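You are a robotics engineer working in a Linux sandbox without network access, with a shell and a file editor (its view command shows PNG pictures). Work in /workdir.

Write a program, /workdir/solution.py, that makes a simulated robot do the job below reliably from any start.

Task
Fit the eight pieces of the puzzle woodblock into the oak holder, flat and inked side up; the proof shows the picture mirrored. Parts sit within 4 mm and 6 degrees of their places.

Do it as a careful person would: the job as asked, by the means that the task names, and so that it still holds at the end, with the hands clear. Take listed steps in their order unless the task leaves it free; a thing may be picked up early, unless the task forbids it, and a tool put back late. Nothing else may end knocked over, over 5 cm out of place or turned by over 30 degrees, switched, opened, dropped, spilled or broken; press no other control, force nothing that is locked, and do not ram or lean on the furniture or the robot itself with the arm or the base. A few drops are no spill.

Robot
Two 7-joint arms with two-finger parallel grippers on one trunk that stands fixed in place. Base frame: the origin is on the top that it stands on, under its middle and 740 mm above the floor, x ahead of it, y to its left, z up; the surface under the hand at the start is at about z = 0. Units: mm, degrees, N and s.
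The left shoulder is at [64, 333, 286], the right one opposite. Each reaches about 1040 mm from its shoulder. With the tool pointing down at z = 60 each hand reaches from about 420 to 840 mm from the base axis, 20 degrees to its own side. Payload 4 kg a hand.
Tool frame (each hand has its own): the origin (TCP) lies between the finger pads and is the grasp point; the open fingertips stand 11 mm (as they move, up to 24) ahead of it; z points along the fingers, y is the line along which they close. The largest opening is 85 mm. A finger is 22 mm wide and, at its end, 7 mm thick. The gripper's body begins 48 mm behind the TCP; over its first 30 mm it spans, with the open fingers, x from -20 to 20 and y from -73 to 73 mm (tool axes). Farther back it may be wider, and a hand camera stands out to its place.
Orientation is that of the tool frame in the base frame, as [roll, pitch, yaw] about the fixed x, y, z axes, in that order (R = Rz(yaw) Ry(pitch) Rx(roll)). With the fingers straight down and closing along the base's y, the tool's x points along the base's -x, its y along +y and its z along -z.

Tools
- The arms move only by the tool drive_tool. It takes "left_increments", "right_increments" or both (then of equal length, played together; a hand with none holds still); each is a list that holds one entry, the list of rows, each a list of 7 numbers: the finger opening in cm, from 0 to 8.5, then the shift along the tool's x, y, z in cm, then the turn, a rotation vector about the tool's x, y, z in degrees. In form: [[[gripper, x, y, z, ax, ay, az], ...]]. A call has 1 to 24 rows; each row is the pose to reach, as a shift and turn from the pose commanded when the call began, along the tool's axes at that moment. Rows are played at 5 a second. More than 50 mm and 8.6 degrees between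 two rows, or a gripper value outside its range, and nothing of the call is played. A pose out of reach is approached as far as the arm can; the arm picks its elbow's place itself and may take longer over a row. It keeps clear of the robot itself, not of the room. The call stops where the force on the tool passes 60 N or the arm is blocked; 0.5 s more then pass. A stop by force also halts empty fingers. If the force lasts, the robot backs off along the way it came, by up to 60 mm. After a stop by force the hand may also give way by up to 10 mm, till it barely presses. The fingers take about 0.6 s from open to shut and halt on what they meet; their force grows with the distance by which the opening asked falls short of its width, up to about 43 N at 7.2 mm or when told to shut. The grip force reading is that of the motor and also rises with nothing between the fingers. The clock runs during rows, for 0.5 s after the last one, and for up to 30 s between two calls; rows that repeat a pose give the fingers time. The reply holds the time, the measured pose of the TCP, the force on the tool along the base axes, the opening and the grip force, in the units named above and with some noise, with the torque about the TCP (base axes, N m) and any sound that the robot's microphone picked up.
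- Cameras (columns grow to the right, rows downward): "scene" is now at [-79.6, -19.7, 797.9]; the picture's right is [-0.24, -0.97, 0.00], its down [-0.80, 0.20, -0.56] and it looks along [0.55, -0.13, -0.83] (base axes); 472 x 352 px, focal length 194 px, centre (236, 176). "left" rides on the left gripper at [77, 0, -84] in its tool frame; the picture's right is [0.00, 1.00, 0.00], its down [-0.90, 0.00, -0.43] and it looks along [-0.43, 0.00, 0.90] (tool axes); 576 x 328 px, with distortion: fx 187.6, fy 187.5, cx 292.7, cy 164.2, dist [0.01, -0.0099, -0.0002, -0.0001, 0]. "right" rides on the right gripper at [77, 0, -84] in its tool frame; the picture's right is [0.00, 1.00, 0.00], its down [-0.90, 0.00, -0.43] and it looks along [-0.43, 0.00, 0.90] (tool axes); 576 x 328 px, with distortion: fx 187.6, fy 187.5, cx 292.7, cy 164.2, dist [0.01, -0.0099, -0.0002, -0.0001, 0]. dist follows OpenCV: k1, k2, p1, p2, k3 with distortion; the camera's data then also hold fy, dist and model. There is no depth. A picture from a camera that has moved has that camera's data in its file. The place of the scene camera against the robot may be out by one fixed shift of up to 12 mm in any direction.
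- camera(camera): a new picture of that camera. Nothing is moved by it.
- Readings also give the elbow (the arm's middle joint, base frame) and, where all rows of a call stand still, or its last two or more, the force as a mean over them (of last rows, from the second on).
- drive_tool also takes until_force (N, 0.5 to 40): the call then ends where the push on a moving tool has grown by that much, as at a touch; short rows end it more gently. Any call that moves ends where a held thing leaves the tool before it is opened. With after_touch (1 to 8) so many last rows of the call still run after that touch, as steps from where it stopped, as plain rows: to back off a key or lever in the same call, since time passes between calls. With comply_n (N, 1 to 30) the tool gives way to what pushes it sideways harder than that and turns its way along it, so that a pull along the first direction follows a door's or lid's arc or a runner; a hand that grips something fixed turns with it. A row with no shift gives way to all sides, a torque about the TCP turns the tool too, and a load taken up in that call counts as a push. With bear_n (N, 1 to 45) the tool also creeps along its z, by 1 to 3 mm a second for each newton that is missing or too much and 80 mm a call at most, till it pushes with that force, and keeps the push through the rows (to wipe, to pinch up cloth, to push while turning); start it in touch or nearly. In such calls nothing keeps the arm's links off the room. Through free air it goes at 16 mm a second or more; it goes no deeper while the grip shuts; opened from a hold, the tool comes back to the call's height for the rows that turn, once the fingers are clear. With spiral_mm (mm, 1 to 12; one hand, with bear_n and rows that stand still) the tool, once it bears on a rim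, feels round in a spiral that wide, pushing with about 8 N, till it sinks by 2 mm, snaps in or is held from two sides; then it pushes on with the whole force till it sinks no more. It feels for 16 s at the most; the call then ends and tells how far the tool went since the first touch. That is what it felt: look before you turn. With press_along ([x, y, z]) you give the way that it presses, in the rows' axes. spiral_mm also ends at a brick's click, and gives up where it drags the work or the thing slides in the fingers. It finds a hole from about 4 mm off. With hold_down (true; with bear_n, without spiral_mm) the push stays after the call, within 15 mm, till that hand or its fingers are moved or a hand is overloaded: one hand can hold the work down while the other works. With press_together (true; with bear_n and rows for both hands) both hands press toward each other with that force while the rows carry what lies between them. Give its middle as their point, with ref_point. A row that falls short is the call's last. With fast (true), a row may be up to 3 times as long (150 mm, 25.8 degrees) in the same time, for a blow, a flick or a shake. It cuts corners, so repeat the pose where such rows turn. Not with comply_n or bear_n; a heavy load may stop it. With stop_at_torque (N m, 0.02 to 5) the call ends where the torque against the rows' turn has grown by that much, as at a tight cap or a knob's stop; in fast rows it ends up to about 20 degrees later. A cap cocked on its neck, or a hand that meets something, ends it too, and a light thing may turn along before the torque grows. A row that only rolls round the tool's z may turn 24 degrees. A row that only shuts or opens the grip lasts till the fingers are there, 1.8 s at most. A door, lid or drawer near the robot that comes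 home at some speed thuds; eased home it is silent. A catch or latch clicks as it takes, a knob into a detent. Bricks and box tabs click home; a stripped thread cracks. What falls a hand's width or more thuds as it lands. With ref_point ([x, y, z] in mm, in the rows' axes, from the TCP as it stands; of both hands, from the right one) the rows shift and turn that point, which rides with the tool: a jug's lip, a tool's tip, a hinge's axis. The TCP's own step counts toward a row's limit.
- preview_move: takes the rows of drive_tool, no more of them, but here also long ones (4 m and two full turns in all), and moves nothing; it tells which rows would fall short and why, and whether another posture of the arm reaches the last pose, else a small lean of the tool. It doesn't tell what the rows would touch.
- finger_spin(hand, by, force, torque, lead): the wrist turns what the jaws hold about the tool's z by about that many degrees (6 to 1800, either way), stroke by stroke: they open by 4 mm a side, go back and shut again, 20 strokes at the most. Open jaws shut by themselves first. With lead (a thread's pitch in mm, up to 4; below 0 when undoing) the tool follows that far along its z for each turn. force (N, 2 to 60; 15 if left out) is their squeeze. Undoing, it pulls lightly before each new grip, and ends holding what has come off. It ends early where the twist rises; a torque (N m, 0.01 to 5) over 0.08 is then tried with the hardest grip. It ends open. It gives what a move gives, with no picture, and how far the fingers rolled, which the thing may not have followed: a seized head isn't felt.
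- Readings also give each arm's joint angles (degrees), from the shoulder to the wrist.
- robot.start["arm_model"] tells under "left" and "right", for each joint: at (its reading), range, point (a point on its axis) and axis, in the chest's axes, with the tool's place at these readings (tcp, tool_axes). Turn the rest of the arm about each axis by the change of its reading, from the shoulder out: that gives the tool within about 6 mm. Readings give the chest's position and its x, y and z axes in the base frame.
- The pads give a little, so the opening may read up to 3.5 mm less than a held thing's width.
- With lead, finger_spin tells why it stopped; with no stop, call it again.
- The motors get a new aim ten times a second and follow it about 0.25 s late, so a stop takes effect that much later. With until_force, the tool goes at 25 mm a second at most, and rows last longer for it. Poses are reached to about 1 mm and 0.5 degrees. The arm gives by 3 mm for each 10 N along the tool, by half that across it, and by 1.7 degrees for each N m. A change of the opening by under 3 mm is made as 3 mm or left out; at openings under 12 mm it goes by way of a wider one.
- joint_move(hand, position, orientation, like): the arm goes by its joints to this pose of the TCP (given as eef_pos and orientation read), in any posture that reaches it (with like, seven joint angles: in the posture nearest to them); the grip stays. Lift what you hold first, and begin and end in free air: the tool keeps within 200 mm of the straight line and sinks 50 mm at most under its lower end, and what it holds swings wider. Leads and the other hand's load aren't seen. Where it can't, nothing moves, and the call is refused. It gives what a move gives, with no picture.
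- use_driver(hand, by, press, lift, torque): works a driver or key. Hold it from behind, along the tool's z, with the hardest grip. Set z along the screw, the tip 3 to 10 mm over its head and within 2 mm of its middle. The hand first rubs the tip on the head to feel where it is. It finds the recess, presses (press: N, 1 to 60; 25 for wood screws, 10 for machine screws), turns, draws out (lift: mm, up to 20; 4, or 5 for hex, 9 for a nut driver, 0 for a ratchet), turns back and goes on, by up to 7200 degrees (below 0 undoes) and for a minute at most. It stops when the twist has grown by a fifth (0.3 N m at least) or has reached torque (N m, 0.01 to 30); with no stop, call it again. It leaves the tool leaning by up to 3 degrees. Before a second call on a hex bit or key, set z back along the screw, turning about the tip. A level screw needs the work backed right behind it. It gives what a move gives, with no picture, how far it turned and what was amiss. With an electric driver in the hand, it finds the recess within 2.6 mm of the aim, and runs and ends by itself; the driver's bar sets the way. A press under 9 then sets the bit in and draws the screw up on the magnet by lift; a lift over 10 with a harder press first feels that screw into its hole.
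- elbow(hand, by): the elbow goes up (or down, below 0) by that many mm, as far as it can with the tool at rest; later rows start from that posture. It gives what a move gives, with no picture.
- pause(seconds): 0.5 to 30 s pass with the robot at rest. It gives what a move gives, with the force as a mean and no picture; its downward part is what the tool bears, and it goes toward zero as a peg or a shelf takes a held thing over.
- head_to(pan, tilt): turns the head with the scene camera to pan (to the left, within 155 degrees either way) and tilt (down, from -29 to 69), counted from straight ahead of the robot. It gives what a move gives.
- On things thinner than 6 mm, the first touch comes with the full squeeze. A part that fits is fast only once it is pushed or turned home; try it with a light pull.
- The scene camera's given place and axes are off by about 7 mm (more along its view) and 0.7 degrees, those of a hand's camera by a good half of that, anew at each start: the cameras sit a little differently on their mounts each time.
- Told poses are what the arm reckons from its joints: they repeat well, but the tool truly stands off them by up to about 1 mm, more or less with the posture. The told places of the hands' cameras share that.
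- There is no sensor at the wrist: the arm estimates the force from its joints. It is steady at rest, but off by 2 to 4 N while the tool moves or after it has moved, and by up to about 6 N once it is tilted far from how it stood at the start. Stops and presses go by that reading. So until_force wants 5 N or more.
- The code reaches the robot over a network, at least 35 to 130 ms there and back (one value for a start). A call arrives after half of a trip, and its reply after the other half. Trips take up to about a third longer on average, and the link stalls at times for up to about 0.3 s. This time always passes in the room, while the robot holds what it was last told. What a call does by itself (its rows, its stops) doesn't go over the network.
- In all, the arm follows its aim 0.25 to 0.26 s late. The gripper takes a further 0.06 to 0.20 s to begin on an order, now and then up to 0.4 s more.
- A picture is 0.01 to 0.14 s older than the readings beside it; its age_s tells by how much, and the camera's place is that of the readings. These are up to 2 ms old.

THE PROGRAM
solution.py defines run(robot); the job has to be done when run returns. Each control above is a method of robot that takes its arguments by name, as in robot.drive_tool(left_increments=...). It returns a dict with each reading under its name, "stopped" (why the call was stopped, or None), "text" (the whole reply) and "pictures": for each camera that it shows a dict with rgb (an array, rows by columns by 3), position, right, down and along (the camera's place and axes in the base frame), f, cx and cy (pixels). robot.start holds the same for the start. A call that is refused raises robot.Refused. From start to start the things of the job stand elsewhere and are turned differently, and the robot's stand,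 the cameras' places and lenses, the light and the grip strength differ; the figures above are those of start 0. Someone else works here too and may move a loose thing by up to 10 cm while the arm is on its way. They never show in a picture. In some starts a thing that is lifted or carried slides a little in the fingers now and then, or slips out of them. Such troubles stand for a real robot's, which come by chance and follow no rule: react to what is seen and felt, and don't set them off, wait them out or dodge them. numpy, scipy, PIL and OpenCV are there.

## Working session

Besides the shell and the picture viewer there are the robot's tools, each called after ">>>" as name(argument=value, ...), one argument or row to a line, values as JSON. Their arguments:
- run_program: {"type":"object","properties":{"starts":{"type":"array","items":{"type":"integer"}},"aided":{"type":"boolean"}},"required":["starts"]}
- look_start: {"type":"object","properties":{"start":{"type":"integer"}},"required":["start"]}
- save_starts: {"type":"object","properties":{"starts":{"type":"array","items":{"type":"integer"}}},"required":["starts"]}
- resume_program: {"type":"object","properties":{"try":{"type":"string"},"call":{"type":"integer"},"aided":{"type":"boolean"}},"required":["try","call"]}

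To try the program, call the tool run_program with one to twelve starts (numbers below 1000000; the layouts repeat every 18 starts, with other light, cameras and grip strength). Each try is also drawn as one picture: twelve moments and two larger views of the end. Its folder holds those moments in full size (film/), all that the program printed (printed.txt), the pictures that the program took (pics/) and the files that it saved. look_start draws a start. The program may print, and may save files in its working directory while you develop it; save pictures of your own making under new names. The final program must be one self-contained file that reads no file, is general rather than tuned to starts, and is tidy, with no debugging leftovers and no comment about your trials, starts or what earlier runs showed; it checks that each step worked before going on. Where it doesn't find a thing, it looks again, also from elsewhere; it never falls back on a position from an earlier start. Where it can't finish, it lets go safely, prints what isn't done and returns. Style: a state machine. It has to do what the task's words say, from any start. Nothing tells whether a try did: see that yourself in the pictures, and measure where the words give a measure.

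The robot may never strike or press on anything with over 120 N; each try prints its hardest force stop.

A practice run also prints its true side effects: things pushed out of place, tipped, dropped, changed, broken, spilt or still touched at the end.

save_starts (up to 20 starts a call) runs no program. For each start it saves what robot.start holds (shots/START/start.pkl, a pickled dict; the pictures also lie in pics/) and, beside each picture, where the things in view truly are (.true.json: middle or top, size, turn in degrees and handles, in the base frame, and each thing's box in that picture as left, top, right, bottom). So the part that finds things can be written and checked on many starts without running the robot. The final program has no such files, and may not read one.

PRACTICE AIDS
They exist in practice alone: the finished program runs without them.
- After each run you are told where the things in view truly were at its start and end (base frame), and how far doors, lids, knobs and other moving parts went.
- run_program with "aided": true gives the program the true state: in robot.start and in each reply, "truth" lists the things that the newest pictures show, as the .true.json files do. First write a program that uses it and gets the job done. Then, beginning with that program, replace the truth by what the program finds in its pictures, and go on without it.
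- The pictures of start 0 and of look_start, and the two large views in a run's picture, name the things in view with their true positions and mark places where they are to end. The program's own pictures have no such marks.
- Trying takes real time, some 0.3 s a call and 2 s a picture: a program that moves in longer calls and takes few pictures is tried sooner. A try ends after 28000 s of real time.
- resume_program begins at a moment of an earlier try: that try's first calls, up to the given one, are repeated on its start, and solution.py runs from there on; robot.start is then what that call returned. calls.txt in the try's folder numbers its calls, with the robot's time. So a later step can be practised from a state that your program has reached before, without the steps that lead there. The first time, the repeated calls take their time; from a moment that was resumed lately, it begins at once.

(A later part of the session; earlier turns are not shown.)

```bash
cd /workdir && cat src/70_job.py
```

```text
# ----------------------------------------------------------------- the job

class State(Enum):
    SURVEY = auto()
    CHOOSE = auto()
    FIND = auto()
    PICK = auto()
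    TURN_UP = auto()
    CARRY = auto()
    INSERT = auto()
    VERIFY = auto()
    PRESS = auto()
    SET_ASIDE = auto()
    RECOVER = auto()
    INSPECT = auto()
    FINISH = auto()
    DONE = auto()


class Job:
    """The state machine: each state is the method of its name and returns the next state."""

    MOST_SURVEYS, MOST_SETBACKS, MOST_PRESSES, MOST_STEPS = 4, 12, 6, 800

    def __init__(self, robot):
        self.robot = robot
        self.arms = [Arm(robot, "left"), Arm(robot, "right")]
        self.head_lens = Lens(robot.start["pictures"]["scene"]["rgb"])
        self.work = self.arm = self.colour = self.grasp = self.in_hand = self.patch = None
        self.setbacks = dict.fromkeys([None, *FITTING], 0)
        self.tried, self.stations, self.visited = [], [], []
        self.presses = dict.fromkeys(FITTING, 0)
        self.asides = 0
        self.its_turn = self.felt_flat = self.inspected = False

    def run(self):
        state = State.SURVEY
        for step in itertools.count():
            if state is State.DONE:
                return
            if step == self.MOST_STEPS:
                state = State.FINISH
            try:
                state = getattr(self, state.name.lower())()
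            except (Setback, self.robot.Refused) as trouble:
                print(f"{state.name} {self.colour or ''}: {trouble}")
                self.setbacks[self.colour] += 1
                limit = self.MOST_SURVEYS if self.work is None else self.MOST_SETBACKS + 3
                state = State.RECOVER if self.setbacks[self.colour] < limit else State.FINISH

    # Shared steps.

    @property
    def shape(self):
        return PIECES[self.colour]

    def held(self):
        return Body(self.shape, self.arm.pose @ self.in_hand)

    def load(self):
        """Points of the held piece in the tool's frame, or None."""
        if self.in_hand is None:
            return None
        piece = Body(self.shape, self.in_hand)
        return np.vstack([piece.rim(), piece.foot()])[::5]

    def way_to(self, goal):
        if self.arm.crooked and self.in_hand is None:
            self.arm.straighten()
        poses = self.work.route(self.arm, goal, self.load())
        if poses is None:
            self.arm.crooked = True
            raise Setback(f"the {self.arm.name} arm has no free way")
        return poses

    def travel(self, goal):
        self.arm.follow(self.way_to(goal))
        self.arm.raise_elbow()

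    def park(self):
        if self.arm is not None:
            self.arm.park(self.way_to(self.arm.park_pose()))
            self.arm = None

    def use(self, arm):
        """Hands the work over to this arm; the other waits out of its way."""
        if arm is not self.arm:
            self.park()
            self.arm = arm
        if not arm.lens.calibrated:
            self.calibrate()

    def view_from_above(self, point, height, twist):
        vantage = self.work.vantage(self.arm, point, height, twist)
        if vantage is None:
            raise Setback(f"the {self.arm.name} camera can't be brought there")
        self.arm.grip = 85.0
        self.travel(vantage[1])
        return self.arm.look()

    def look_at(self, point, height):
        """A hand's picture of a point, by the arm that suits it best; None if neither gets there."""
        options = []
        for arm in self.arms:
            vantage = self.work.vantage(arm, point, height, arm.twist)
            if vantage is not None:
                awkward = max(0, abs(arm.polar(point)[0] - 470) - 200) / 10
                options.append((vantage[0] + awkward + 4 * (arm is not self.arm) + 4 * (not arm.lens.calibrated), arm))
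        if not options:
            return None
        self.use(min(options, key=lambda option: option[0])[1])
        return self.view_from_above(point, height, self.arm.twist)

    def head_view(self):
        return View(self.robot.camera(camera="scene")["pictures"]["scene"], self.head_lens)

    def calibrate(self):
        """Learns how the hand's camera sits on its mount, from pictures of the holder from several sides."""
        work, lens, views = self.work, self.arm.lens, []
        first = not any(arm.lens.calibrated for arm in self.arms)
        for height, twist in ((160, 0), (100, 90), (130, 0), (100, -90)):
            view = self.view_from_above(work.holder.place, height, twist)
            pose = find_holder(view, work)
            if pose is None:
                self.sight_holder()
                raise Setback("the holder is not where it was seen")
            bias = pose[:3, 3] - work.holder.place
            if first and not views and np.linalg.norm(bias) < 45:
                work.proof.pose, work.board.pose = rigid(bias) @ work.proof.pose, rigid(bias) @ work.board.pose
            shift_holder(work, pose)
            views.append(view)
        holder = Body(HOLDER, work.holder.pose)
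        doubts = {lens: MOUNT_DOUBT, holder: FLAT, **dict.fromkeys(views, ARM_DOUBT)}
        edges = adjust([(view, holder) for view in views], doubts, WIDE_REACHES, list(work.fitted.values()))
        if (min(measured.support() for measured in edges) < FAIR_FIT
                or max(np.linalg.norm(view.pose[:3, 3]) for view in views) > 2):
            lens.pose = np.eye(4)
            raise Setback("the pictures of the holder don't agree")
        lens.calibrated = True
        shift_holder(work, holder.pose)
        for view in views[::2]:
            observe(view, work)

    def sight_holder(self):
        """Looks for a holder that has gone astray with the head camera."""
        self.park()
        last = self.work.holder.pose
        for _, pose in matches(self.head_view(), HOLDER, last[:3, 3], 300, RIM_Z, 1):
            shift_holder(self.work, turned_like(pose, last))

    def best_grasp(self, body, may_set_aside=True, may_fit=True):
        """(cost, arm, grasp, whether it also serves to fit the piece) of the best way to take it, or None."""
        def strain(ease):
            return 0.15 * max(0.0, 25 - ease)

        best, colour = None, body.shape.colour
        for grasp, arm in sorted(itertools.product(GRASPS[colour], self.arms), key=lambda pair: pair[0].cost):
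            if best is not None and grasp.cost > best[0]:
                break
            ease = self.work.picking_ease(arm, body, grasp)
            if ease < 0:
                continue
            cost = grasp.cost + strain(ease) + 2 * (arm is not self.arm) + 3 * (not arm.lens.calibrated)
            cost += abs(arm.posture(body.pose @ grasp.tool).twist - arm.twist) / 120
            cost += sum(3 * (other is grasp) + 3 * (other.lean == grasp.lean) for by, other in self.tried if by is arm)
            ways = [(cost + 10 + 4 * self.asides, False)] if may_set_aside else []
            ease = self.work.fitting_ease(arm, body.shape, grasp)
            if may_fit and ease >= 0:
                ways.append((cost + strain(ease) + 0.9 * abs(grasp.lean) + 4 * bool(grasp.lean), True))
            for total, fits in ways:
                if best is None or total < best[0]:
                    best = (total, arm, grasp, fits)
        return best

    def see_held(self, view):
        body = track_held(view, self.shape, self.in_hand) if self.arm.opening > 12 else None
        if body is None:
            raise Setback("the piece is not seen in the fingers")
        self.in_hand = inverse(true_tool(view)) @ body.pose
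        return body

    def strike_off(self, colours):
        """Pieces that have left their places are to be found and fitted anew."""
        for colour in colours:
            print(f"{colour} is out of place")
            self.work.hints[colour] = [self.work.fitted.pop(colour).place]
            self.setbacks[colour] += 2

    def see_over_holder(self):
        """Measures the held piece against the holder."""
        view = self.arm.look()
        if not track_holder(view, self.work, [self.see_held(view)]):
            raise Setback("the holder is not seen under the piece")
        body = self.see_held(view)
        gone = strays(view, self.work, [body])
        if gone:
            self.strike_off(gone)
            raise Setback("another piece has to be put right first")
        return body

    def aim_for(self, body, pose, bottom):
        """The aim that brings the held piece, level, to this pose in the holder, with its bottom so high."""
        goal = self.work.holder.pose @ level(pose[0], pose[1], bottom + THICKNESS - RIM_Z, pose[2])
        return goal @ inverse(body.pose) @ self.arm.aim

    def may_press(self, most_tilt=20):
        body = self.work.loose[self.colour]
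        return (self.presses[self.colour] < self.MOST_PRESSES and tilt_of(body.pose) < most_tilt
                and in_place(body, self.work.holder, NEAR_HOME))

    def crowder(self, room):
        """If the pocket leaves less room than this: a neighbour that is worth sliding home once more, or None."""
        pocket = self.work.pocket(self.shape)
        crowding = pocket.crowding() if pocket.clearance(pocket.entry()) < room else []
        return next((other for other in crowding
                     if other in self.work.fitted and self.presses[other] < 3 + self.setbacks[self.colour] // 2), None)

    def go_round(self, goal):
        """Lowers the open fingers round a piece, feeling their way."""
        self.arm.move(backed(goal, 22))
        if self.arm.feel(goal, 8) > 1.5 and self.arm.feel(goal, 8) > 1.5:
            raise Setback("the fingers met something on their way down")

    def take(self, body, grasp):
        """Grips the piece between the fingers and lifts it."""
        arm = self.arm
        arm.set_grip(0)
        self.grasp, self.in_hand = grasp, inverse(arm.pose) @ body.pose
        if abs(arm.opening + 1.5 - grasp.width) > 5:
            raise Setback("the grip is not as wide as the piece")
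        arm.move(raised(arm.aim, max(8, CARRY_Z - body.lowest())), step=8)

    def take_anyhow(self, body, grasps):
        """Takes the piece with the best of these grasps that lets it be laid on the board; False if none does."""
        work, ways = self.work, []
        for grasp, arm in itertools.product(grasps, self.arms):
            ease = work.picking_ease(arm, body, grasp)
            if ease > 0:
                ways.append((grasp.cost + 3 * (arm is not self.arm) - 0.15 * min(25, ease), grasp, arm))
        for _, grasp, arm in sorted(ways, key=lambda way: way[0]):
            if any(work.free_spots(arm, body, grasp, inverse(grasp.tool))):
                work.hints[self.colour] = [body.place]
                self.use(arm)
                work.loose.pop(self.colour, None)
                arm.grip = grasp.opening
                self.travel(backed(body.pose @ grasp.tool, STANDOFF))
                self.go_round(body.pose @ grasp.tool)
                self.take(body, grasp)
                return True
        return False

    def let_go(self, pose):
        """Opens the fingers a little and draws them back; notes where the piece was left."""
        self.work.hints[self.colour] = [np.array([*pose[:2, 3], BOARD_Z + THICKNESS])]
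        if tilt_of(pose) < 25:
            self.work.loose[self.colour] = Body(self.shape, pose)
        self.arm.set_grip(self.arm.opening + 9)
        self.in_hand = None
        self.arm.move(backed(self.arm.aim, self.grasp.exit), step=6)
        self.arm.grip = 85.0 if self.arm.aim[2, 2] < -0.99 else self.arm.grip
        self.arm.move(self.arm.within_reach(raised(self.arm.aim, 50)))

    def put_down(self):
        """Lowers the held piece till it rests on what lies below, and lets go of it."""
        for _ in range(3):
            bottom = self.held().lowest()
            if bottom < 1 or (self.arm.feel(raised(self.arm.aim, -bottom - 2), 7) < BOARD_Z + 4):
                break
        self.let_go(self.held().pose)

    # States.

    def survey(self):
        """Clears the head camera's view and finds the holder, the proof and the board."""
        for arm in self.arms:
            arm.park(arm.path([arm.high(arm.aim), arm.park_pose()], 40))
        for gaze in (None, (0, 60), (35, 58), (-35, 58), (0, 40)):
            if gaze:
                self.robot.head_to(pan=gaze[0], tilt=gaze[1])
            view = self.head_view()
            for score, pose in matches(view, HOLDER, np.array([420.0, 0.0]), 480, RIM_Z, 1):
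                proof = Proof.find(view, pose[:3, 3]) if score > 0.5 else None
                if proof is not None:
                    holder = Body(HOLDER, turned_like(pose, proof.pose))
                    self.work = Workplace(self.arms, holder, proof, Board(view, holder))
                    self.work.hints = {colour: sightings(view, shape, self.work) for colour, shape in PIECES.items()}
                    return State.CHOOSE
        raise Setback("the holder and the proof were not found")

    def choose(self):
        """Takes up the next piece. One that lies on the holder comes first, then one that crowds the pocket."""
        work = self.work
        waiting = [colour for colour in FITTING
                   if colour not in work.fitted and self.setbacks[colour] < self.MOST_SETBACKS]
        if not waiting:
            self.colour = None
            complete = len(work.fitted) == len(PIECES)
            return State.INSPECT if complete and not self.inspected and self.setbacks[None] < 4 else State.FINISH
        in_the_way = [colour for colour in waiting if colour in work.loose and work.on_holder(work.loose[colour])]
        colour = (in_the_way + waiting)[0]
        if colour != self.colour:
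            self.tried, self.asides = [], 0
        self.colour, self.its_turn, self.inspected = colour, colour == waiting[0], False
        if colour not in work.loose:
            self.stations, self.visited = None, []
            return State.FIND
        if self.its_turn and self.may_press():
            return State.PRESS
        other = self.its_turn and self.crowder(0.6)
        if other:
            self.colour, work.loose[other] = other, work.fitted.pop(other)
            return State.PRESS
        return State.PICK

    def find(self):
        """Looks where the piece was sighted, then with the head camera, then all over the board."""
        work, hints = self.work, self.work.hints[self.colour]
        if self.colour in work.loose:
            return State.CHOOSE
        while hints and any(np.linalg.norm(hints[0] - place) < 30 for place in self.visited):
            hints.pop(0)
        if hints:
            place, height = hints.pop(0), 120
        elif self.stations is None:
            self.park()
            view = self.head_view()
            hints += sightings(view, self.shape, work)
            self.stations = sorted(work.board.grid(170, 45), key=lambda place: min(
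                arm.polar(place)[0] for arm in self.arms))
            return State.FIND
        elif self.stations:
            place, height = self.stations.pop(0) + (0, 0, THICKNESS), 170
        else:
            self.setbacks[self.colour] += 3
            raise Setback("the piece was not found")
        if height < 170:
            self.visited.append(place)
        view = self.look_at(place, height)
        if view is not None and self.colour not in observe(view, work):
            for self.patch in bare_patches(view, work, self.shape):
                return State.TURN_UP
        return State.FIND

    def pick(self):
        """Looks from just above the grasp, goes down round the piece, looks again, grips and lifts."""
        work = self.work
        body = work.loose[self.colour]
        choice = self.best_grasp(body, may_fit=self.its_turn)
        if choice is None:
            if self.take_anyhow(body, plain_grasps(body)):
                return State.SET_ASIDE
            if self.may_press(most_tilt=50):
                return State.PRESS
            del work.loose[self.colour]
            raise Setback("there is no way to grasp the piece")
        _, arm, grasp, fits = choice
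        self.use(arm)
        if self.colour not in work.loose:
            return State.CHOOSE
        self.tried.append((arm, grasp))
        arm.grip = grasp.opening
        self.travel(backed(work.loose[self.colour].pose @ grasp.tool, STANDOFF))

        if self.colour not in observe(arm.look(), work):
            work.loose.pop(self.colour, None)
            self.tried.pop()
            raise Setback("the piece is not where it was")
        body = work.loose[self.colour]
        goal = body.pose @ grasp.tool
        off = inverse(arm.aim) @ backed(goal, STANDOFF)
        if (np.linalg.norm(off[:3, 3]) > 15 or np.linalg.norm(turn_of(off)) > 10
                or work.picking_ease(arm, body, grasp) < 0):
            self.tried.pop()
            return State.CHOOSE
        work.hints[self.colour] = [work.loose.pop(self.colour).place]
        self.go_round(goal)
        there = track_held(arm.look(), self.shape, inverse(arm.pose) @ body.pose)
        if there is None or apart(there, body.pose) > 6:
            self.tried.pop()
            raise Setback("the piece has moved")
        self.take(body, grasp)
        self.see_held(arm.look())
        self.tried.pop()
        return State.CARRY if fits else State.SET_ASIDE

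    def turn_up(self):
        """Takes a piece that has tumbled onto its edge or its face so that it can be laid down inked side up."""
        work = self.work
        self.setbacks[self.colour] += 1
        views = [self.view_from_above(self.patch, 110, twist) for twist in (-100, 0, 100)]
        body = fit_tumbled(views, work, self.shape, self.patch)
        if body is None:
            return State.FIND if self.setbacks[self.colour] < self.MOST_SETBACKS else State.CHOOSE
        if body.pose[2, 2] > 0.7:
            work.loose[self.colour] = body
            return State.CHOOSE
        work.hints[self.colour] = [self.patch]
        if not self.take_anyhow(body, turning_grasps(body) + plain_grasps(body)):
            raise Setback("there is no way to turn the piece over")
        return State.SET_ASIDE

    def carry(self):
        """Takes the piece, low over the board, to above its place."""
        goal = raised(self.work.holder.pose @ home_of(self.shape), CARRY_Z - FLOOR_Z) @ inverse(self.in_hand)
        if self.work.ease(self.arm, [goal], self.grasp.width) < 0:
            raise Setback("the piece can't be brought to its place as it is held")
        self.travel(goal)
        return State.INSERT

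    def line_up(self):
        """Brings the held piece just over its pocket, by eye, till it has room to go down."""
        arm, work = self.arm, self.work
        for attempt in range(7):
            body, pocket = self.see_over_holder(), work.pocket(self.shape)
            entry, heights = pocket.entry(), body.rim()[:, 2] - THICKNESS
            room, goal = pocket.clearance(entry), self.aim_for(body, entry, HOVER_Z)
            if room < -0.5 or self.crowder(0.1):
                raise Setback("the pocket is too tight")
            if (np.ptp(heights) < 3 and heights.min() < HOVER_Z + 2
                    and pocket.clearance(work.in_holder(body)) > min(room - 0.25 - 0.08 * attempt, 1.6)):
                return body
            if work.ease(arm, [goal], self.grasp.width) < -4:
                raise Setback("the piece can't be brought to its place as it is held")
            arm.follow(arm.line(raised(goal, 4 + np.ptp(heights)), 10) + [raised(goal, 2), goal])
        raise Setback("the piece could not be lined up")

    def insert(self):
        """Lowers the piece into its pocket till it or the fingers touch, and lets go, clear of its neighbours."""
        arm, work = self.arm, self.work
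        for tries_left in (2, 1, 0):
            body = self.line_up()
            depth = min(body.place[2] - SEATED_Z + 2.5, work.headroom(self.grasp, arm.pose) + 4)
            arm.feel(raised(arm.aim, -depth), 6, step=2)
            body = self.see_over_holder()
            bottom = body.rim()[:, 2] - THICKNESS
            if bottom.max() < SEATED_Z - 4 or not tries_left:
                break
            arm.move(raised(arm.aim, HOVER_Z + 4 - bottom.min()), step=4)
        sunk = -work.headroom(self.grasp, arm.pose)
        if sunk > 1.5:
            arm.move(raised(arm.aim, sunk + 1), step=4)
        self.let_go(levelled(body.pose, SEATED_Z))
        self.presses[self.colour], self.felt_flat = 0, False
        return State.VERIFY

    def other_side(self, place):
        """A second picture of a place, from another side."""
        return self.view_from_above(place, 90, self.arm.twist - math.copysign(80, self.arm.twist))

    def see_in_holder(self, view):
        """(merit, body) of the piece that was left in the holder, as the picture shows it."""
        work, last = self.work, self.work.loose[self.colour]
        offset = inverse(work.holder.pose) @ levelled(last.pose, SEATED_Z)
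        if not track_holder(view, work, [last]):
            return 0.0, None
        seated = work.holder.pose @ offset
        best = best_fit(view, self.shape, [seated], FLAT, (8, *NEAR_REACHES))
        if best[0] < GOOD_FIT or not self.felt_flat:
            free = best_fit(view, self.shape, [seated], FREE, (8, *NEAR_REACHES))
            if not convincing(*better(best, free)):
                free = better(free, best_fit(view, self.shape, [seated, raised(seated, 9)], FREE, WIDE_REACHES),
                              find_piece(view, self.shape, seated[:3, 3]))
            if free[0] > best[0] + 0.05 and not lies_flat(free[1]):
                best = free
        if best[0] > FAIR_FIT and lies_flat(best[1]):
            self.strike_off(strays(view, work))
        return best

    def verify(self):
        """A piece counts as fitted once it was felt to lie flat and is seen snug at its place."""
        work, way = self.work, FITTING[self.colour][0]
        merit, body = self.see_in_holder(self.arm.look())
        if merit < FAIR_FIT or not (lies_flat(body) or convincing(merit, body)):
            merit, body = better((merit, body), self.see_in_holder(self.other_side(work.loose[self.colour].place)))
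        if merit < FAIR_FIT:
            work.hints[self.colour] = [work.loose.pop(self.colour).place]
            raise Setback("the piece is not seen in the holder")
        work.loose[self.colour] = body
        _, y, yaw = work.in_holder(body) - (*self.shape.home, 0)
        snug = (y * way[1] > -0.4 and abs(yaw) < 2.5) or self.presses[self.colour] > 2
        if self.felt_flat and lies_flat(body) and snug and in_place(body, work.holder, HOME):
            work.fitted[self.colour] = work.loose.pop(self.colour)
            print(f"{self.colour} is fitted")
            return State.CHOOSE
        if self.may_press():
            return State.PRESS
        raise Setback("the piece is not seated")

    def strokes(self, body):
        """The motions (x, y, yaw) of the pressing fingertips, along the holder's axes."""
        work, (way_x, way_y) = self.work, FITTING[self.colour][0]
        if not self.felt_flat:
            entry = work.pocket(self.shape).entry() - work.in_holder(body)
            downhill = np.array([*(inverse(work.holder.pose) @ body.pose)[:2, 2], 0])
            return [entry + 3 * downhill / (np.linalg.norm(downhill) + 1e-6),
                    *(entry + leg for leg in ((0, 3, 0), (0, -3, 0), (3, 0, 0), (-3, 0, 0)))]
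        home = (*self.shape.home, 0) - work.in_holder(body)
        legs = [(0, -5 * np.sign(way_y), 0)] if abs(home[2]) > 2 and np.linalg.norm(home[:2]) < 4 else []
        legs += [(0, 0, 0)] + [(2 * way_x, 0, 0)] * (way_x != 0) + [(2 * way_x, 3.5 * way_y, 0)] * (way_y != 0)
        return [home + leg for leg in legs]

    def press(self):
        """Feels the piece's top with the shut fingertips and drags it home, or off what it rests on."""
        work, body = self.work, self.work.loose[self.colour]
        spots = carry_points(body.pose, self.shape.interior[self.shape.distance(self.shape.interior) < -9])
        spot = body.place if lies_flat(body) else spots[np.argsort(spots[:, 2])[3 * len(spots) // 4]]
        options = [(option[0] + 6 * (arm is not self.arm), arm, option[1]) for arm in self.arms
                   for option in [work.pressing_pose(arm, spot)] if option]
        if not options:
            raise Setback("the piece can't be reached")
        _, arm, tool = min(options, key=lambda option: option[0])
        self.use(arm)
        self.presses[self.colour] += 1
        arm.grip = 0.0
        above = raised(tool, body.rim()[:, 2].max() + 9 - spot[2])
        self.travel(raised(above, 20))
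        arm.move(above)
        seated = raised(tool, SEATED_Z - spot[2])
        arm.feel(raised(seated, -5), 6, step=2)
        proud = arm.pose[2, 3] - seated[2, 3]
        self.felt_flat = abs(proud) < 1.7

        pressed, start = raised(seated, proud - 2.7), work.holder.pose @ level(*work.in_holder(body)[:2], 0, 0)
        arm.drive(arm.line(pressed, 2) + [pressed])
        for x, y, yaw in self.strokes(body):
            goal = start @ level(x, y, 0, yaw) @ inverse(start) @ pressed
            if arm.drive(arm.line(goal, 2) + [goal]):
                break
        if self.felt_flat:
            body.pose = work.holder.pose @ home_of(self.shape)
        arm.move(raised(arm.aim, 12), step=6)
        arm.grip = 85.0
        arm.move(raised(tool, LOOK_RISE))
        return State.VERIFY

    def set_aside(self):
        """Lays the piece on a free part of the board, where it can best be taken anew."""
        self.asides += 1
        options = []
        for body, tool in self.work.free_spots(self.arm, self.held(), self.grasp, self.in_hand):
            choice = self.best_grasp(body, may_set_aside=False)
            options.append(((choice[0] if choice else 100) + 0.05 * len(options), tool))
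            if options[-1][0] < 5 or len(options) > 80:
                break
        for _, tool in sorted(options, key=lambda option: option[0]):
            above = raised(tool, CARRY_Z - BOARD_Z)
            if self.work.route(self.arm, above, self.load()):
                self.travel(above)
                break
        if self.arm.opening < 12:
            raise Setback("the piece has slipped out")
        self.put_down()
        return State.CHOOSE

    def recover(self):
        """Gets the hand empty and clear after a setback."""
        if self.work is None:
            for arm in self.arms:
                arm.straighten()
            return State.SURVEY
        arm = self.arm
        if arm is None:
            return State.CHOOSE
        if self.in_hand is not None:
            body = self.held()
            arm.set_grip(0)
            if arm.opening > 12 and self.setbacks[self.colour] <= self.MOST_SETBACKS:
                arm.move(raised(arm.aim, max(0, CARRY_Z - body.lowest())), step=8)
                return State.SET_ASIDE
            if arm.opening > 12:
                self.put_down()
            self.in_hand = None
            self.work.loose.pop(self.colour, None)
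            self.work.hints[self.colour] = [np.array([*body.place[:2], BOARD_Z + THICKNESS])]
        if arm.aim[2, 3] < 90:
            arm.move(backed(arm.aim, 30))
        return State.CHOOSE

    def inspect(self):
        """Looks at the whole block; a piece that is out of place is taken up again."""
        work = self.work
        view = self.look_at(work.holder.place, 110)
        if view is None or not track_holder(view, work):
            self.sight_holder()
            raise Setback("the holder is not seen")
        supports = examine([view, self.other_side(work.holder.place)], work)
        self.strike_off([colour for colour, support in supports.items()
                         if support < FAIR_FIT or not in_place(work.fitted[colour], work.holder, HOME)])
        self.inspected = True
        return State.CHOOSE

    def finish(self):
        """Lets go of what is held, takes the hand away and tells what isn't done."""
        for step in (self.put_down, self.park)[self.in_hand is None:]:
            try:
                step()
            except (Setback, self.robot.Refused) as trouble:
                print(f"FINISH: {trouble}")
        missing = [colour for colour in FITTING if self.work is None or colour not in self.work.fitted]
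        print("Not fitted: " + ", ".join(missing) if missing else "All eight pieces lie in the holder.")
        return State.DONE


def run(robot):
    Job(robot).run()
```

```bash
cd /workdir && cat src/40_arm.py src/50_plan.py
```

```text
# ---------------------------------------------------------------- the arms

DOWN = rigid(turn=(180, 0, 0))
PARK_Z, PARK_BEARINGS = 350, {"left": 35, "right": -25}
Posture = namedtuple("Posture", "span bend twist elbow_out elbow_z")


class Setback(Exception):
    """A step did not work out."""


def backed(tool, by):
    return tool @ rigid((0, 0, -by))


def hand_spheres(opening):
    """Spheres (x, y, z, radius) in the tool frame that cover the two fingers, gripper, camera and wrist."""
    half, tip = opening / 2 + 4, tip_ahead(opening)
    pairs = [(x, side * y, z, radius) for x, y, z, radius in (
        (0, half, tip - 11, 11), (0, 55, -62, 22), (85, 25, -95, 27)) for side in (1, -1)]
    return np.array(pairs + [(0, 0, -100, 42), (0, 0, -170, 46), (0, 0, -240, 46), (0, 0, -310, 50)])


class Arm:
    """One arm. `aim` is its commanded pose, `pose` the measured one."""

    UPPER, FORE, WRIST = 420.8, 314.4, 310.0
    NEAREST, FARTHEST, MOST_TWIST, BENDS = 250, 722, 160, (8, 112)

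    def __init__(self, robot, name):
        self.robot, self.name = robot, name
        model = robot.start["arm_model"][name]
        self.shoulder = np.add(robot.start["chest position"], (*model["point"][0][:2], model["point"][1][2]))
        self.sense = np.sign(model["axis"][0][2])
        self.lens = Lens(robot.start["pictures"][name]["rgb"])
        self.crooked = False
        self.note(robot.start)
        self.aim, self.grip, self.parked_elbow = self.pose.copy(), 85.0, self.elbow

    def note(self, reply):
        self.pose = rigid(reply[f"{self.name}_eef_pos"])
        self.pose[:3, :3] = Rotation.from_euler("xyz", reply[f"{self.name}_orientation"], degrees=True).as_matrix()
        self.opening = reply[f"{self.name}_opening"]
        self.touches = np.linalg.norm(reply[f"{self.name}_contact_force"]) > 10
        joints = reply[f"{self.name}_joint angles"]
        self.twist = self.sense * joints[6]
        self.crooked |= joints[1] < 0 or abs(joints[2]) > 70 or joints[5] < 0
        self.elbow = np.array(reply[f"{self.name}_elbow"], float)

    def look(self):
        return View(self.robot.camera(camera=self.name)["pictures"][self.name], self.lens, self.pose, self.opening)

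    def polar(self, point):
        x, y = point[:2] - self.shoulder[:2]
        return math.hypot(x, y), math.degrees(math.atan2(y, x))

    def upright(self, radius, bearing, height, twist):
        """The pose with the fingers down; with no twist the camera points away from the shoulder."""
        return level(*self.shoulder[:2], height, bearing) @ level(radius, 0, 0, twist) @ DOWN

    def posture(self, tool):
        """The arm's posture at a pose, with the elbow raised."""
        wrist = tool[:3, 3] - self.WRIST * tool[:3, 2] - self.shoulder
        span, out = np.linalg.norm(wrist), math.hypot(*wrist[:2])
        corner = (span ** 2 + self.FORE ** 2 - self.UPPER ** 2) / (2 * span * self.FORE)
        pitch = math.atan2(wrist[2], out) - math.acos(min(1.0, max(-1.0, corner)))
        x, y, z = np.array([*(wrist[:2] / out * math.cos(pitch)), math.sin(pitch)]) @ tool[:3, :3]
        return Posture(span, math.degrees(math.atan2(math.hypot(x, y), z)), math.degrees(math.atan2(y, x)),
                       out - self.FORE * math.cos(pitch), self.shoulder[2] + wrist[2] - self.FORE * math.sin(pitch))

    def slack(self, tool):
        """How far a pose lies within the arm's limits, in mm or degrees; negative beyond them."""
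        span, bend, twist, elbow_out, _ = self.posture(tool)
        return min(span - self.NEAREST, (self.FARTHEST - span) / 3, self.MOST_TWIST - abs(twist),
                   2 * (bend - self.BENDS[0]), self.BENDS[1] - bend, (elbow_out - 15) / 2)

    def nearest(self, height):
        """The least radius for an upright hand so high; nearer, the upper arm would tip over backward."""
        drop = self.shoulder[2] + self.UPPER - self.WRIST - height
        return 55 + math.sqrt(max(0.0, self.FORE ** 2 - drop ** 2))

    def within_reach(self, tool):
        """The pose, shifted toward the shoulder or away from it till it is in easy reach."""
        wrist = tool[:3, 3] - self.WRIST * tool[:3, 2] - self.shoulder
        out = math.hypot(*wrist[:2])
        wanted = np.clip(out, max(self.NEAREST + 20, self.nearest(tool[2, 3])),
                         math.sqrt((self.FARTHEST - 20) ** 2 - wrist[2] ** 2))
        return rigid((*(wrist[:2] * (wanted / out - 1)), 0)) @ tool

    def high(self, tool):
        """The pose, lifted over everything on the table."""
        return self.within_reach(raised(tool, max(0, PARK_Z - tool[2, 3])))

    def path(self, stops, step):
        """Row poses from the aim through the stops: straight, but round the shoulder and the wrist's stop."""
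        def describe(tool, twist):
            radius, bearing = self.polar(tool[:3, 3])
            heading = yaw_of(tool @ DOWN)
            lean = turn_of(DOWN @ level(0, 0, 0, -heading) @ tool)
            return np.array([radius, bearing, tool[2, 3], twist + wrap(heading - bearing - twist), *lean])

        def between(a, b, t):
            _, bearing, height, twist, *lean = a + t * (b - a)
            sweep = math.radians(abs(b[1] - a[1])) + 1e-6
            chord = a[0] * b[0] * math.sin(sweep) / (a[0] * math.sin(t * sweep) + b[0] * math.sin((1 - t) * sweep))
            short = np.interp(t, (0, 1), [max(0, self.nearest(end[2]) - end[0]) for end in (a, b)])
            radius = max(chord, min(a[0], b[0], 300), self.nearest(height) - short)
            return self.upright(radius, bearing, height, twist) @ rigid(turn=lean)

        marks = [describe(self.aim, self.twist)] + [describe(stop, self.posture(stop).twist) for stop in stops]
        poses, times = [], np.linspace(0, 1, 25)
        for a, b in zip(marks, marks[1:]):
            dense = [between(a, b, t) for t in times]
            steps = [inverse(p) @ q for p, q in zip(dense, dense[1:])]
            effort = np.cumsum([0] + [max(np.linalg.norm(s[:3, 3]) / step, np.linalg.norm(turn_of(s)) / 7.5, 1e-6)
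                                      for s in steps])
            rows = np.linspace(0, effort[-1], math.ceil(effort[-1]) + 1)[1:]
            poses += [between(a, b, t) for t in np.interp(rows, effort, times)]
        return poses

    def drive(self, poses, **options):
        """Plays the poses as rows; returns why the arm stopped early, or None."""
        for first in range(0, len(poses), 23):
            part = poses[first:first + 23]
            rows = [[float(value) for value in (self.grip / 10, *shift[:3, 3] / 10, *turn_of(shift))]
                    for shift in inverse(self.aim) @ np.array(part)]
            reply = self.robot.drive_tool(**{f"{self.name}_increments": [rows]}, **options)
            self.note(reply)
            if reply["stopped"]:
                self.aim = self.pose.copy()
                return reply["stopped"]
            self.aim = part[-1]
        return None

    def miss(self, goal):
        """How far the hand is off a pose: the greater of the shift in mm and the turn in units of 0.6 degrees."""
        off = inverse(goal) @ self.pose
        return max(np.linalg.norm(off[:3, 3]), np.linalg.norm(turn_of(off)) / 0.6)

    def follow(self, poses):
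        """Plays the poses and checks that the hand has come to rest at the last; a small miss is made good."""
        goal = poses[-1]
        stopped = self.drive(poses + [goal])
        if not stopped and self.miss(goal) > 2.5:
            stopped = self.drive([goal] * 3)
        if not stopped and not self.touches and 2.5 < self.miss(goal) < 15:
            self.aim = self.pose.copy()
            stopped = self.drive(self.line(goal, 10) + [goal] * 2)
        if stopped or self.miss(goal) > 5:
            self.aim = self.pose.copy()
            self.crooked |= not (stopped or self.touches)
            raise Setback(stopped or f"the {self.name} arm fell short")

    def line(self, goal, step):
        shift = inverse(self.aim) @ goal
        count = max(1, math.ceil(max(np.linalg.norm(shift[:3, 3]) / step, np.linalg.norm(turn_of(shift)) / 5)))
        return [self.aim @ rigid(shift[:3, 3] * t, turn_of(shift) * t) for t in np.arange(1, count + 1) / count]

    def move(self, goal, step=15):
        self.follow(self.line(goal, step))

    def feel(self, goal, force, step=4):
        """Moves in a line till something is touched; returns how many mm were left to go."""
        start = self.aim
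        if not self.drive(self.line(goal, step), until_force=force):
            return 0.0
        way = goal[:3, 3] - start[:3, 3]
        left = float((goal[:3, 3] - self.pose[:3, 3]) @ way / (way @ way))
        stop = rigid(-left * way) @ goal
        if self.miss(stop) < 2.5:
            self.aim = stop
        return left * float(np.linalg.norm(way))

    def set_grip(self, opening):
        self.grip = min(85.0, opening)
        self.drive([self.aim])

    def raise_elbow(self):
        sag = self.posture(self.aim).elbow_z - self.elbow[2]
        if sag > 20:
            self.note(self.robot.elbow(hand=self.name, by=float(sag)))

    def beside_upper_arm(self, points):
        """How far points stay off the upper arm as it stands when parked."""
        bone = self.parked_elbow - self.shoulder
        along = np.clip((points - self.shoulder) @ bone / (bone @ bone), 0, 1)
        return np.linalg.norm(points - self.shoulder - along[:, None] * bone, axis=1) - 45

    def park_pose(self):
        return self.upright(400, PARK_BEARINGS[self.name], PARK_Z, 0)

    def straighten(self):
        """Lifts the hand over everything on the table and brings the joints to their plainest posture there."""
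        if self.aim[2, 3] < PARK_Z - 10:
            self.drive(self.line(self.high(self.aim), 30))
        radius, bearing = self.polar(self.pose[:3, 3])
        goal = self.within_reach(self.upright(radius, bearing, PARK_Z, 0))
        with contextlib.suppress(self.robot.Refused):
            self.note(self.robot.joint_move(
                hand=self.name, position=goal[:3, 3].tolist(), orientation=[180, 0, bearing],
                like=[float(self.sense * bearing), 12, 0, 85, 0, 83, 0]))
        self.aim, self.crooked = goal if self.miss(goal) < 5 else self.pose.copy(), False

    def park(self, poses):
        self.follow(poses)
        self.straighten()
        self.parked_elbow = self.elbow


# ---------------------------------------------------------------- planning

# The order of fitting. For each piece: the way it is slid home, how deep the fingertips take it,
# and its grips as (offset from its middle along the pads, turn of the pads), the best first.
FITTING = {
    "red": ((-1, -1), 7.5, ((-20, 0), (-10, 0))),
    "blue": ((1, -1), 7.5, ((22, 0), (-19, 0))),
    "pink": ((1, 1), 7.5, ((22, 0), (-13, 0))),
    "yellow": ((-1, 1), 7.5, ((-9, 0), (23, 0))),
    "orange": ((0, 0.4), 6.5, ((0, 90), (0, 19), (0, -37), (0, 78), (0, 102))),
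    "green": ((-0.7, 1), 6.5, ((-4, 0), (-12, 0))),
    "purple": ((0.7, 1), 6.5, ((9, 0), (18, 0))),
    "teal": ((0, 0), 6.0, ((-2, 0), (48, 0), (-39, 0))),
}
PAD_HALF, FINGER_ROOM = 11, 9
STANDOFF, CARRY_Z, HOVER_Z, LOOK_RISE = 45, 44, 35, 60


class Grasp:
    """A way to hold a piece. `tool` is the tool's pose in the piece's frame.

    `tips` is the frame midway between the fingertips, with z toward the hand. `hinge` is how the
    piece is tipped, against lying flat, when it is laid down.
    """

    def __init__(self, tips, width, lean, roll, rank, hinge=None):
        self.width, self.lean, self.roll, self.opening = width, lean, roll, width + 2 * FINGER_ROOM
        self.hinge, self.exit = (np.eye(4), 14) if hinge is None else (hinge, 75)
        tips = tips @ rigid((0, 0, -abs(lean) / 20 - abs(roll) / 6))
        self.tool = backed(tips @ DOWN @ rigid(turn=(roll, lean, 0)), tip_ahead(width))
        camera_beyond = inverse(self.tool)[0, 3] < -5
        self.cost = 1.5 * rank + 0.1 * abs(lean) + 0.6 * abs(roll) + camera_beyond

    def spheres(self):
        """The hand as spheres in the tool frame; the fingers' ends, from shut to open, are given as points."""
        ends = [(half + thick, tip_ahead(2 * half) - up) for half in (self.width / 2, self.opening / 2)
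                for thick, up in ((0, 0), (3.5, 0), (7, 0), (12, 11), (12, 25))]
        fingers = [(x, side * y, z, 0) for x in (-11, -4, 4, 11) for side in (1, -1) for y, z in ends]
        return np.vstack([fingers, hand_spheres(self.opening)[2:]])


def pinch(shape, offset, turn, depth):
    """For a grip across a piece's edges: the frame midway between the pads, and the width."""
    frame = level(0, 0, 0, turn)
    local = carry_points(inverse(frame), shape.points)
    across = local[np.abs(local[:, 0] - offset) < PAD_HALF, 1]
    return frame @ level(offset, (across.min() + across.max()) / 2, -depth, 0), float(np.ptp(across))


GRASPS = {colour: [Grasp(tips @ level(0, 0, 0, flip), width, lean, roll, rank)
                   for rank, (tips, width) in enumerate(pinch(PIECES[colour], *grip, depth) for grip in grips)
                   for flip in (0, 180) for lean in (0, -10, 10, -20, 20, -30, 30) for roll in (0, -6, 6, -12, 12)]
          for colour, (_, depth, grips) in FITTING.items()}


def home_of(shape):
    """A piece's seated pose in the holder's frame."""
    return level(*shape.home, SEATED_Z - RIM_Z, 0)


class Pocket:
    """The room left for one piece in the holder; poses are (x, y, yaw) in the holder's frame."""

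    def __init__(self, shape, holder, neighbours):
        self.shape, self.home = shape, np.array([*shape.home, 0.0])
        self.neighbours = [Body(body.shape, inverse(holder.pose) @ body.pose) for body in neighbours]
        self.lever = np.array([1, 1, math.radians(shape.radius)])

    def gaps(self, pose):
        """For each point of the outline, its gap to the holder's walls and to the nearest neighbour."""
        points = carry_points(level(pose[0], pose[1], 0, pose[2]), self.shape.points)
        walls = (np.array(OPENING_SIZE) / 2 - np.abs(points[:, :2])).min(1)
        return walls, np.min([body.distance(points) for body in self.neighbours] + [np.full(len(points), 50)], 0)

    def clearance(self, pose):
        return float(np.min(self.gaps(pose)))

    def entry(self):
        """The pose near its place at which the piece has the most room all round."""
        def misfits(x):
            crowding = np.exp(np.minimum(3 - np.concatenate(self.gaps(self.home + x - 1)), 6))
            return np.r_[crowding, (x - 1) * self.lever * (0.6, 0.6, 2)]
        guesses = 1 + solid(np.mgrid[-4:5:2, -12:7:2].reshape(2, -1).T)
        guess = min(guesses, key=lambda x: (misfits(x) ** 2).sum())
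        return self.home + optimize.least_squares(misfits, guess, diff_step=0.05).x - 1

    def crowding(self):
        """The colours of the neighbours that leave the piece little room at its place, the worst first."""
        points = carry_points(level(*self.home[:2], 0, 0), self.shape.points)
        gaps = {body.shape.colour: body.distance(points).min() for body in self.neighbours}
        return sorted((colour for colour in gaps if gaps[colour] < 1), key=gaps.get)


class Workplace:
    """What is known of the things on the table, and where the hands may go."""

    def __init__(self, arms, holder, proof, board):
        self.arms, self.holder, self.proof, self.board = arms, holder, proof, board
        self.loose, self.fitted, self.hints = {}, {}, {colour: [] for colour in PIECES}

    def beyond_holder(self, points):
        return (np.abs(carry_points(inverse(self.holder.pose), points)[..., :2]) - np.array(HOLDER_SIZE) / 2).max(-1)

    def on_holder(self, body):
        return self.beyond_holder(body.rim()).min() < -8

    def room(self, tool, opening, load=None):
        """Least spare distance of the hand and its load from the proof, the robot and the ground off the board."""
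        spheres = hand_spheres(opening)
        if load is not None:
            spheres = np.vstack([spheres, np.column_stack([load, np.zeros(len(load))])])
        points = carry_points(tool, spheres[:, :3])
        posts = [(arm.shoulder[:2], 58) for arm in self.arms] + [((15, 0), 68)]
        gaps = [self.proof.distance(points) - 15, np.maximum(190 - self.board.distance(points), points[:, 2] - 230)]
        gaps += [np.linalg.norm(points[:, :2] - middle, axis=1) - radius for middle, radius in posts]
        gaps += [arm.beside_upper_arm(points) for arm in self.arms]
        return float((np.min(gaps, axis=0) - spheres[:, 3]).min())

    def ease(self, arm, tools, opening):
        """The least margin of reach and room over these poses; negative where one can't be taken."""
        slack = min(arm.slack(tool) for tool in tools)
        return slack if slack < 0 else min(slack, *(self.room(tool, opening) for tool in tools))

    def hand_gap(self, body, grasp, tool):
        """Least gap of the hand from the ground, the holder and the other pieces; negative where it would hit."""
        spheres = grasp.spheres()
        points, radii = carry_points(tool, spheres[:, :3]), spheres[:, 3]
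        lowest = points[:, 2] - radii
        gaps = [np.maximum(other.distance(points) - radii - 2, 4 * (lowest - other.top_at(points)))
                for other in (self.holder, *self.fitted.values(), *self.loose.values())
                if other.shape is not body.shape]
        return float(min(np.min(gaps), 4 * (lowest - np.where(radii > 0, BOARD_Z + 5, 2)).min()))

    def headroom(self, grasp, tool):
        """How far the hand, as it opens, stays above the tops of the fitted pieces beside it."""
        spheres = grasp.spheres()
        points, radii = carry_points(tool, spheres[:, :3]), spheres[:, 3]
        beside = np.any([body.distance(points) < radii + 2 for body in self.fitted.values()], axis=0)
        return float(np.where(beside, points[:, 2] - radii - SEATED_Z, math.inf).min())

    def picking_ease(self, arm, body, grasp):
        tool = body.pose @ grasp.tool
        ease = self.ease(arm, [tool, backed(tool, STANDOFF), raised(tool, CARRY_Z)], grasp.opening)
        return ease if ease < 0 else min(ease, 4 * self.hand_gap(body, grasp, tool))

    def fitting_ease(self, arm, shape, grasp):
        if grasp.roll or abs(grasp.lean) > 20:
            return -1.0
        tool = self.holder.pose @ home_of(shape) @ grasp.tool
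        return self.ease(arm, [tool, raised(tool, STANDOFF)], grasp.width) - 5

    def free_spots(self, arm, held, grasp, in_hand):
        """Yields (piece as it would lie, tool's pose) for the places on the board where it can be laid down."""
        def effort(spot):
            return (np.linalg.norm(spot[:2, 3] - held.place[:2]) + abs(wrap(yaw_of(spot) - yaw_of(held.pose)))
                    + np.linalg.norm(spot[:2, 3] - self.holder.place[:2]) / 2)

        others = [body for body in self.loose.values() if body.shape is not held.shape]
        unseen = [(place, PIECES[colour].radius + 25) for colour, places in self.hints.items()
                  for place in places if colour != held.shape.colour]
        for spot in sorted((level(*place[:2], BOARD_Z + THICKNESS, yaw_of(held.pose) + turn)
                            for place in self.board.grid(25, 35) for turn in range(-180, 180, 30)), key=effort):
            body, tool = Body(held.shape, spot), spot @ grasp.hinge @ inverse(in_hand)
            rim = np.vstack([body.rim(), carry_points(tool @ in_hand, held.shape.points)])
            stages = [tool, backed(tool, max(STANDOFF, grasp.exit)), raised(tool, CARRY_Z)]
            if (self.board.distance(rim).max() < -15 and self.beyond_holder(rim).min() > 15
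                    and self.ease(arm, stages, grasp.opening) > 8
                    and all(other.distance(rim).min() > 15 for other in others)
                    and all(body.distance([place])[0] > room for place, room in unseen)
                    and self.hand_gap(body, grasp, tool) > 2):
                yield body, tool

    def pocket(self, shape):
        return Pocket(shape, self.holder, [body for body in (*self.fitted.values(), *self.loose.values())
                                           if body.shape is not shape and self.on_holder(body)])

    def in_holder(self, body):
        """A body's (x, y, yaw) in the holder's frame."""
        offset = inverse(self.holder.pose) @ body.pose
        return np.array([*offset[:2, 3], yaw_of(offset)])

    def pressing_pose(self, arm, point):
        """(cost, pose) of the best way for the shut fingertips to touch a point from above, or None."""
        options = []
        for turn in range(0, 360, 30):
            tool = backed(level(*point, yaw_of(self.holder.pose) + turn) @ DOWN, tip_ahead(0))
            ease = self.ease(arm, [tool, raised(tool, LOOK_RISE)], 85)
            if ease > 5:
                options.append((abs(arm.posture(tool).twist - arm.twist) / 45 + 0.2 * max(0, 25 - ease), tool))
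        return min(options, key=lambda option: option[0], default=None)

    def route(self, arm, goal, load=None):
        """Row poses of a free way to the goal: straight, else by way of the board's middle, else high; or None."""
        def inward(tool):
            local = carry_points(inverse(self.board.pose), tool[:3, 3])
            return arm.within_reach(rigid(self.board.pose[:3, :3] @ (0, -20 - local[1], 0)) @ tool)

        def plumb(tool):
            return arm.within_reach(raised(levelled(tool @ DOWN) @ DOWN, 100))

        def passable(tool):
            return (arm.NEAREST - 4 < arm.posture(tool).span < arm.FARTHEST + 6
                    and self.room(tool, arm.grip or arm.opening, load) >= least_room
                    and (load is None or carry_points(tool, load)[:, 2].min() >= least_height))

        least_room = min(0, self.room(arm.aim, arm.grip or arm.opening, load) - 1)
        least_height = 0 if load is None else min(SEATED_Z + 4, carry_points(arm.aim, load)[:, 2].min() - 1)
        start, high = arm.aim, arm.high
        for stops in ([], [inward(start)], [inward(goal)], [inward(start), inward(goal)],
                      [plumb(start)], [plumb(goal)], [plumb(start), plumb(goal)],
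                      [high(goal)], [high(start)], [high(start), high(goal)],
                      [inward(start), high(inward(start)), high(inward(goal)), inward(goal)]):
            poses = arm.path(stops + [goal], 40 if load is None else 28)
            if all(map(passable, poses)):
                return poses
        return None

    def vantage(self, arm, point, height, twist):
        """(cost, pose) of the best pose from which the hand's camera sees a point, or None."""
        radius, bearing = arm.polar(point)
        options = []
        for turn, shift in itertools.product(range(-135, 136, 15), range(-180, 181, 20)):
            tool = arm.upright(radius + shift, bearing, point[2] + height, turn)
            x, y, _ = carry_points(inverse(tool), point)
            ahead, aside = (x - 77) / (height + 84), y / (height + 84)
            if radius + shift > 100 and -1.1 < ahead < 0.1 and abs(aside) < 0.9:
                options.append((abs(turn - twist) / 45 + ((ahead + 0.3) / 0.25) ** 2 + (aside / 0.4) ** 2, tool))
        return next((option for option in sorted(options, key=lambda option: option[0])
                     if self.ease(arm, [option[1]], 85) > 12), None)
```

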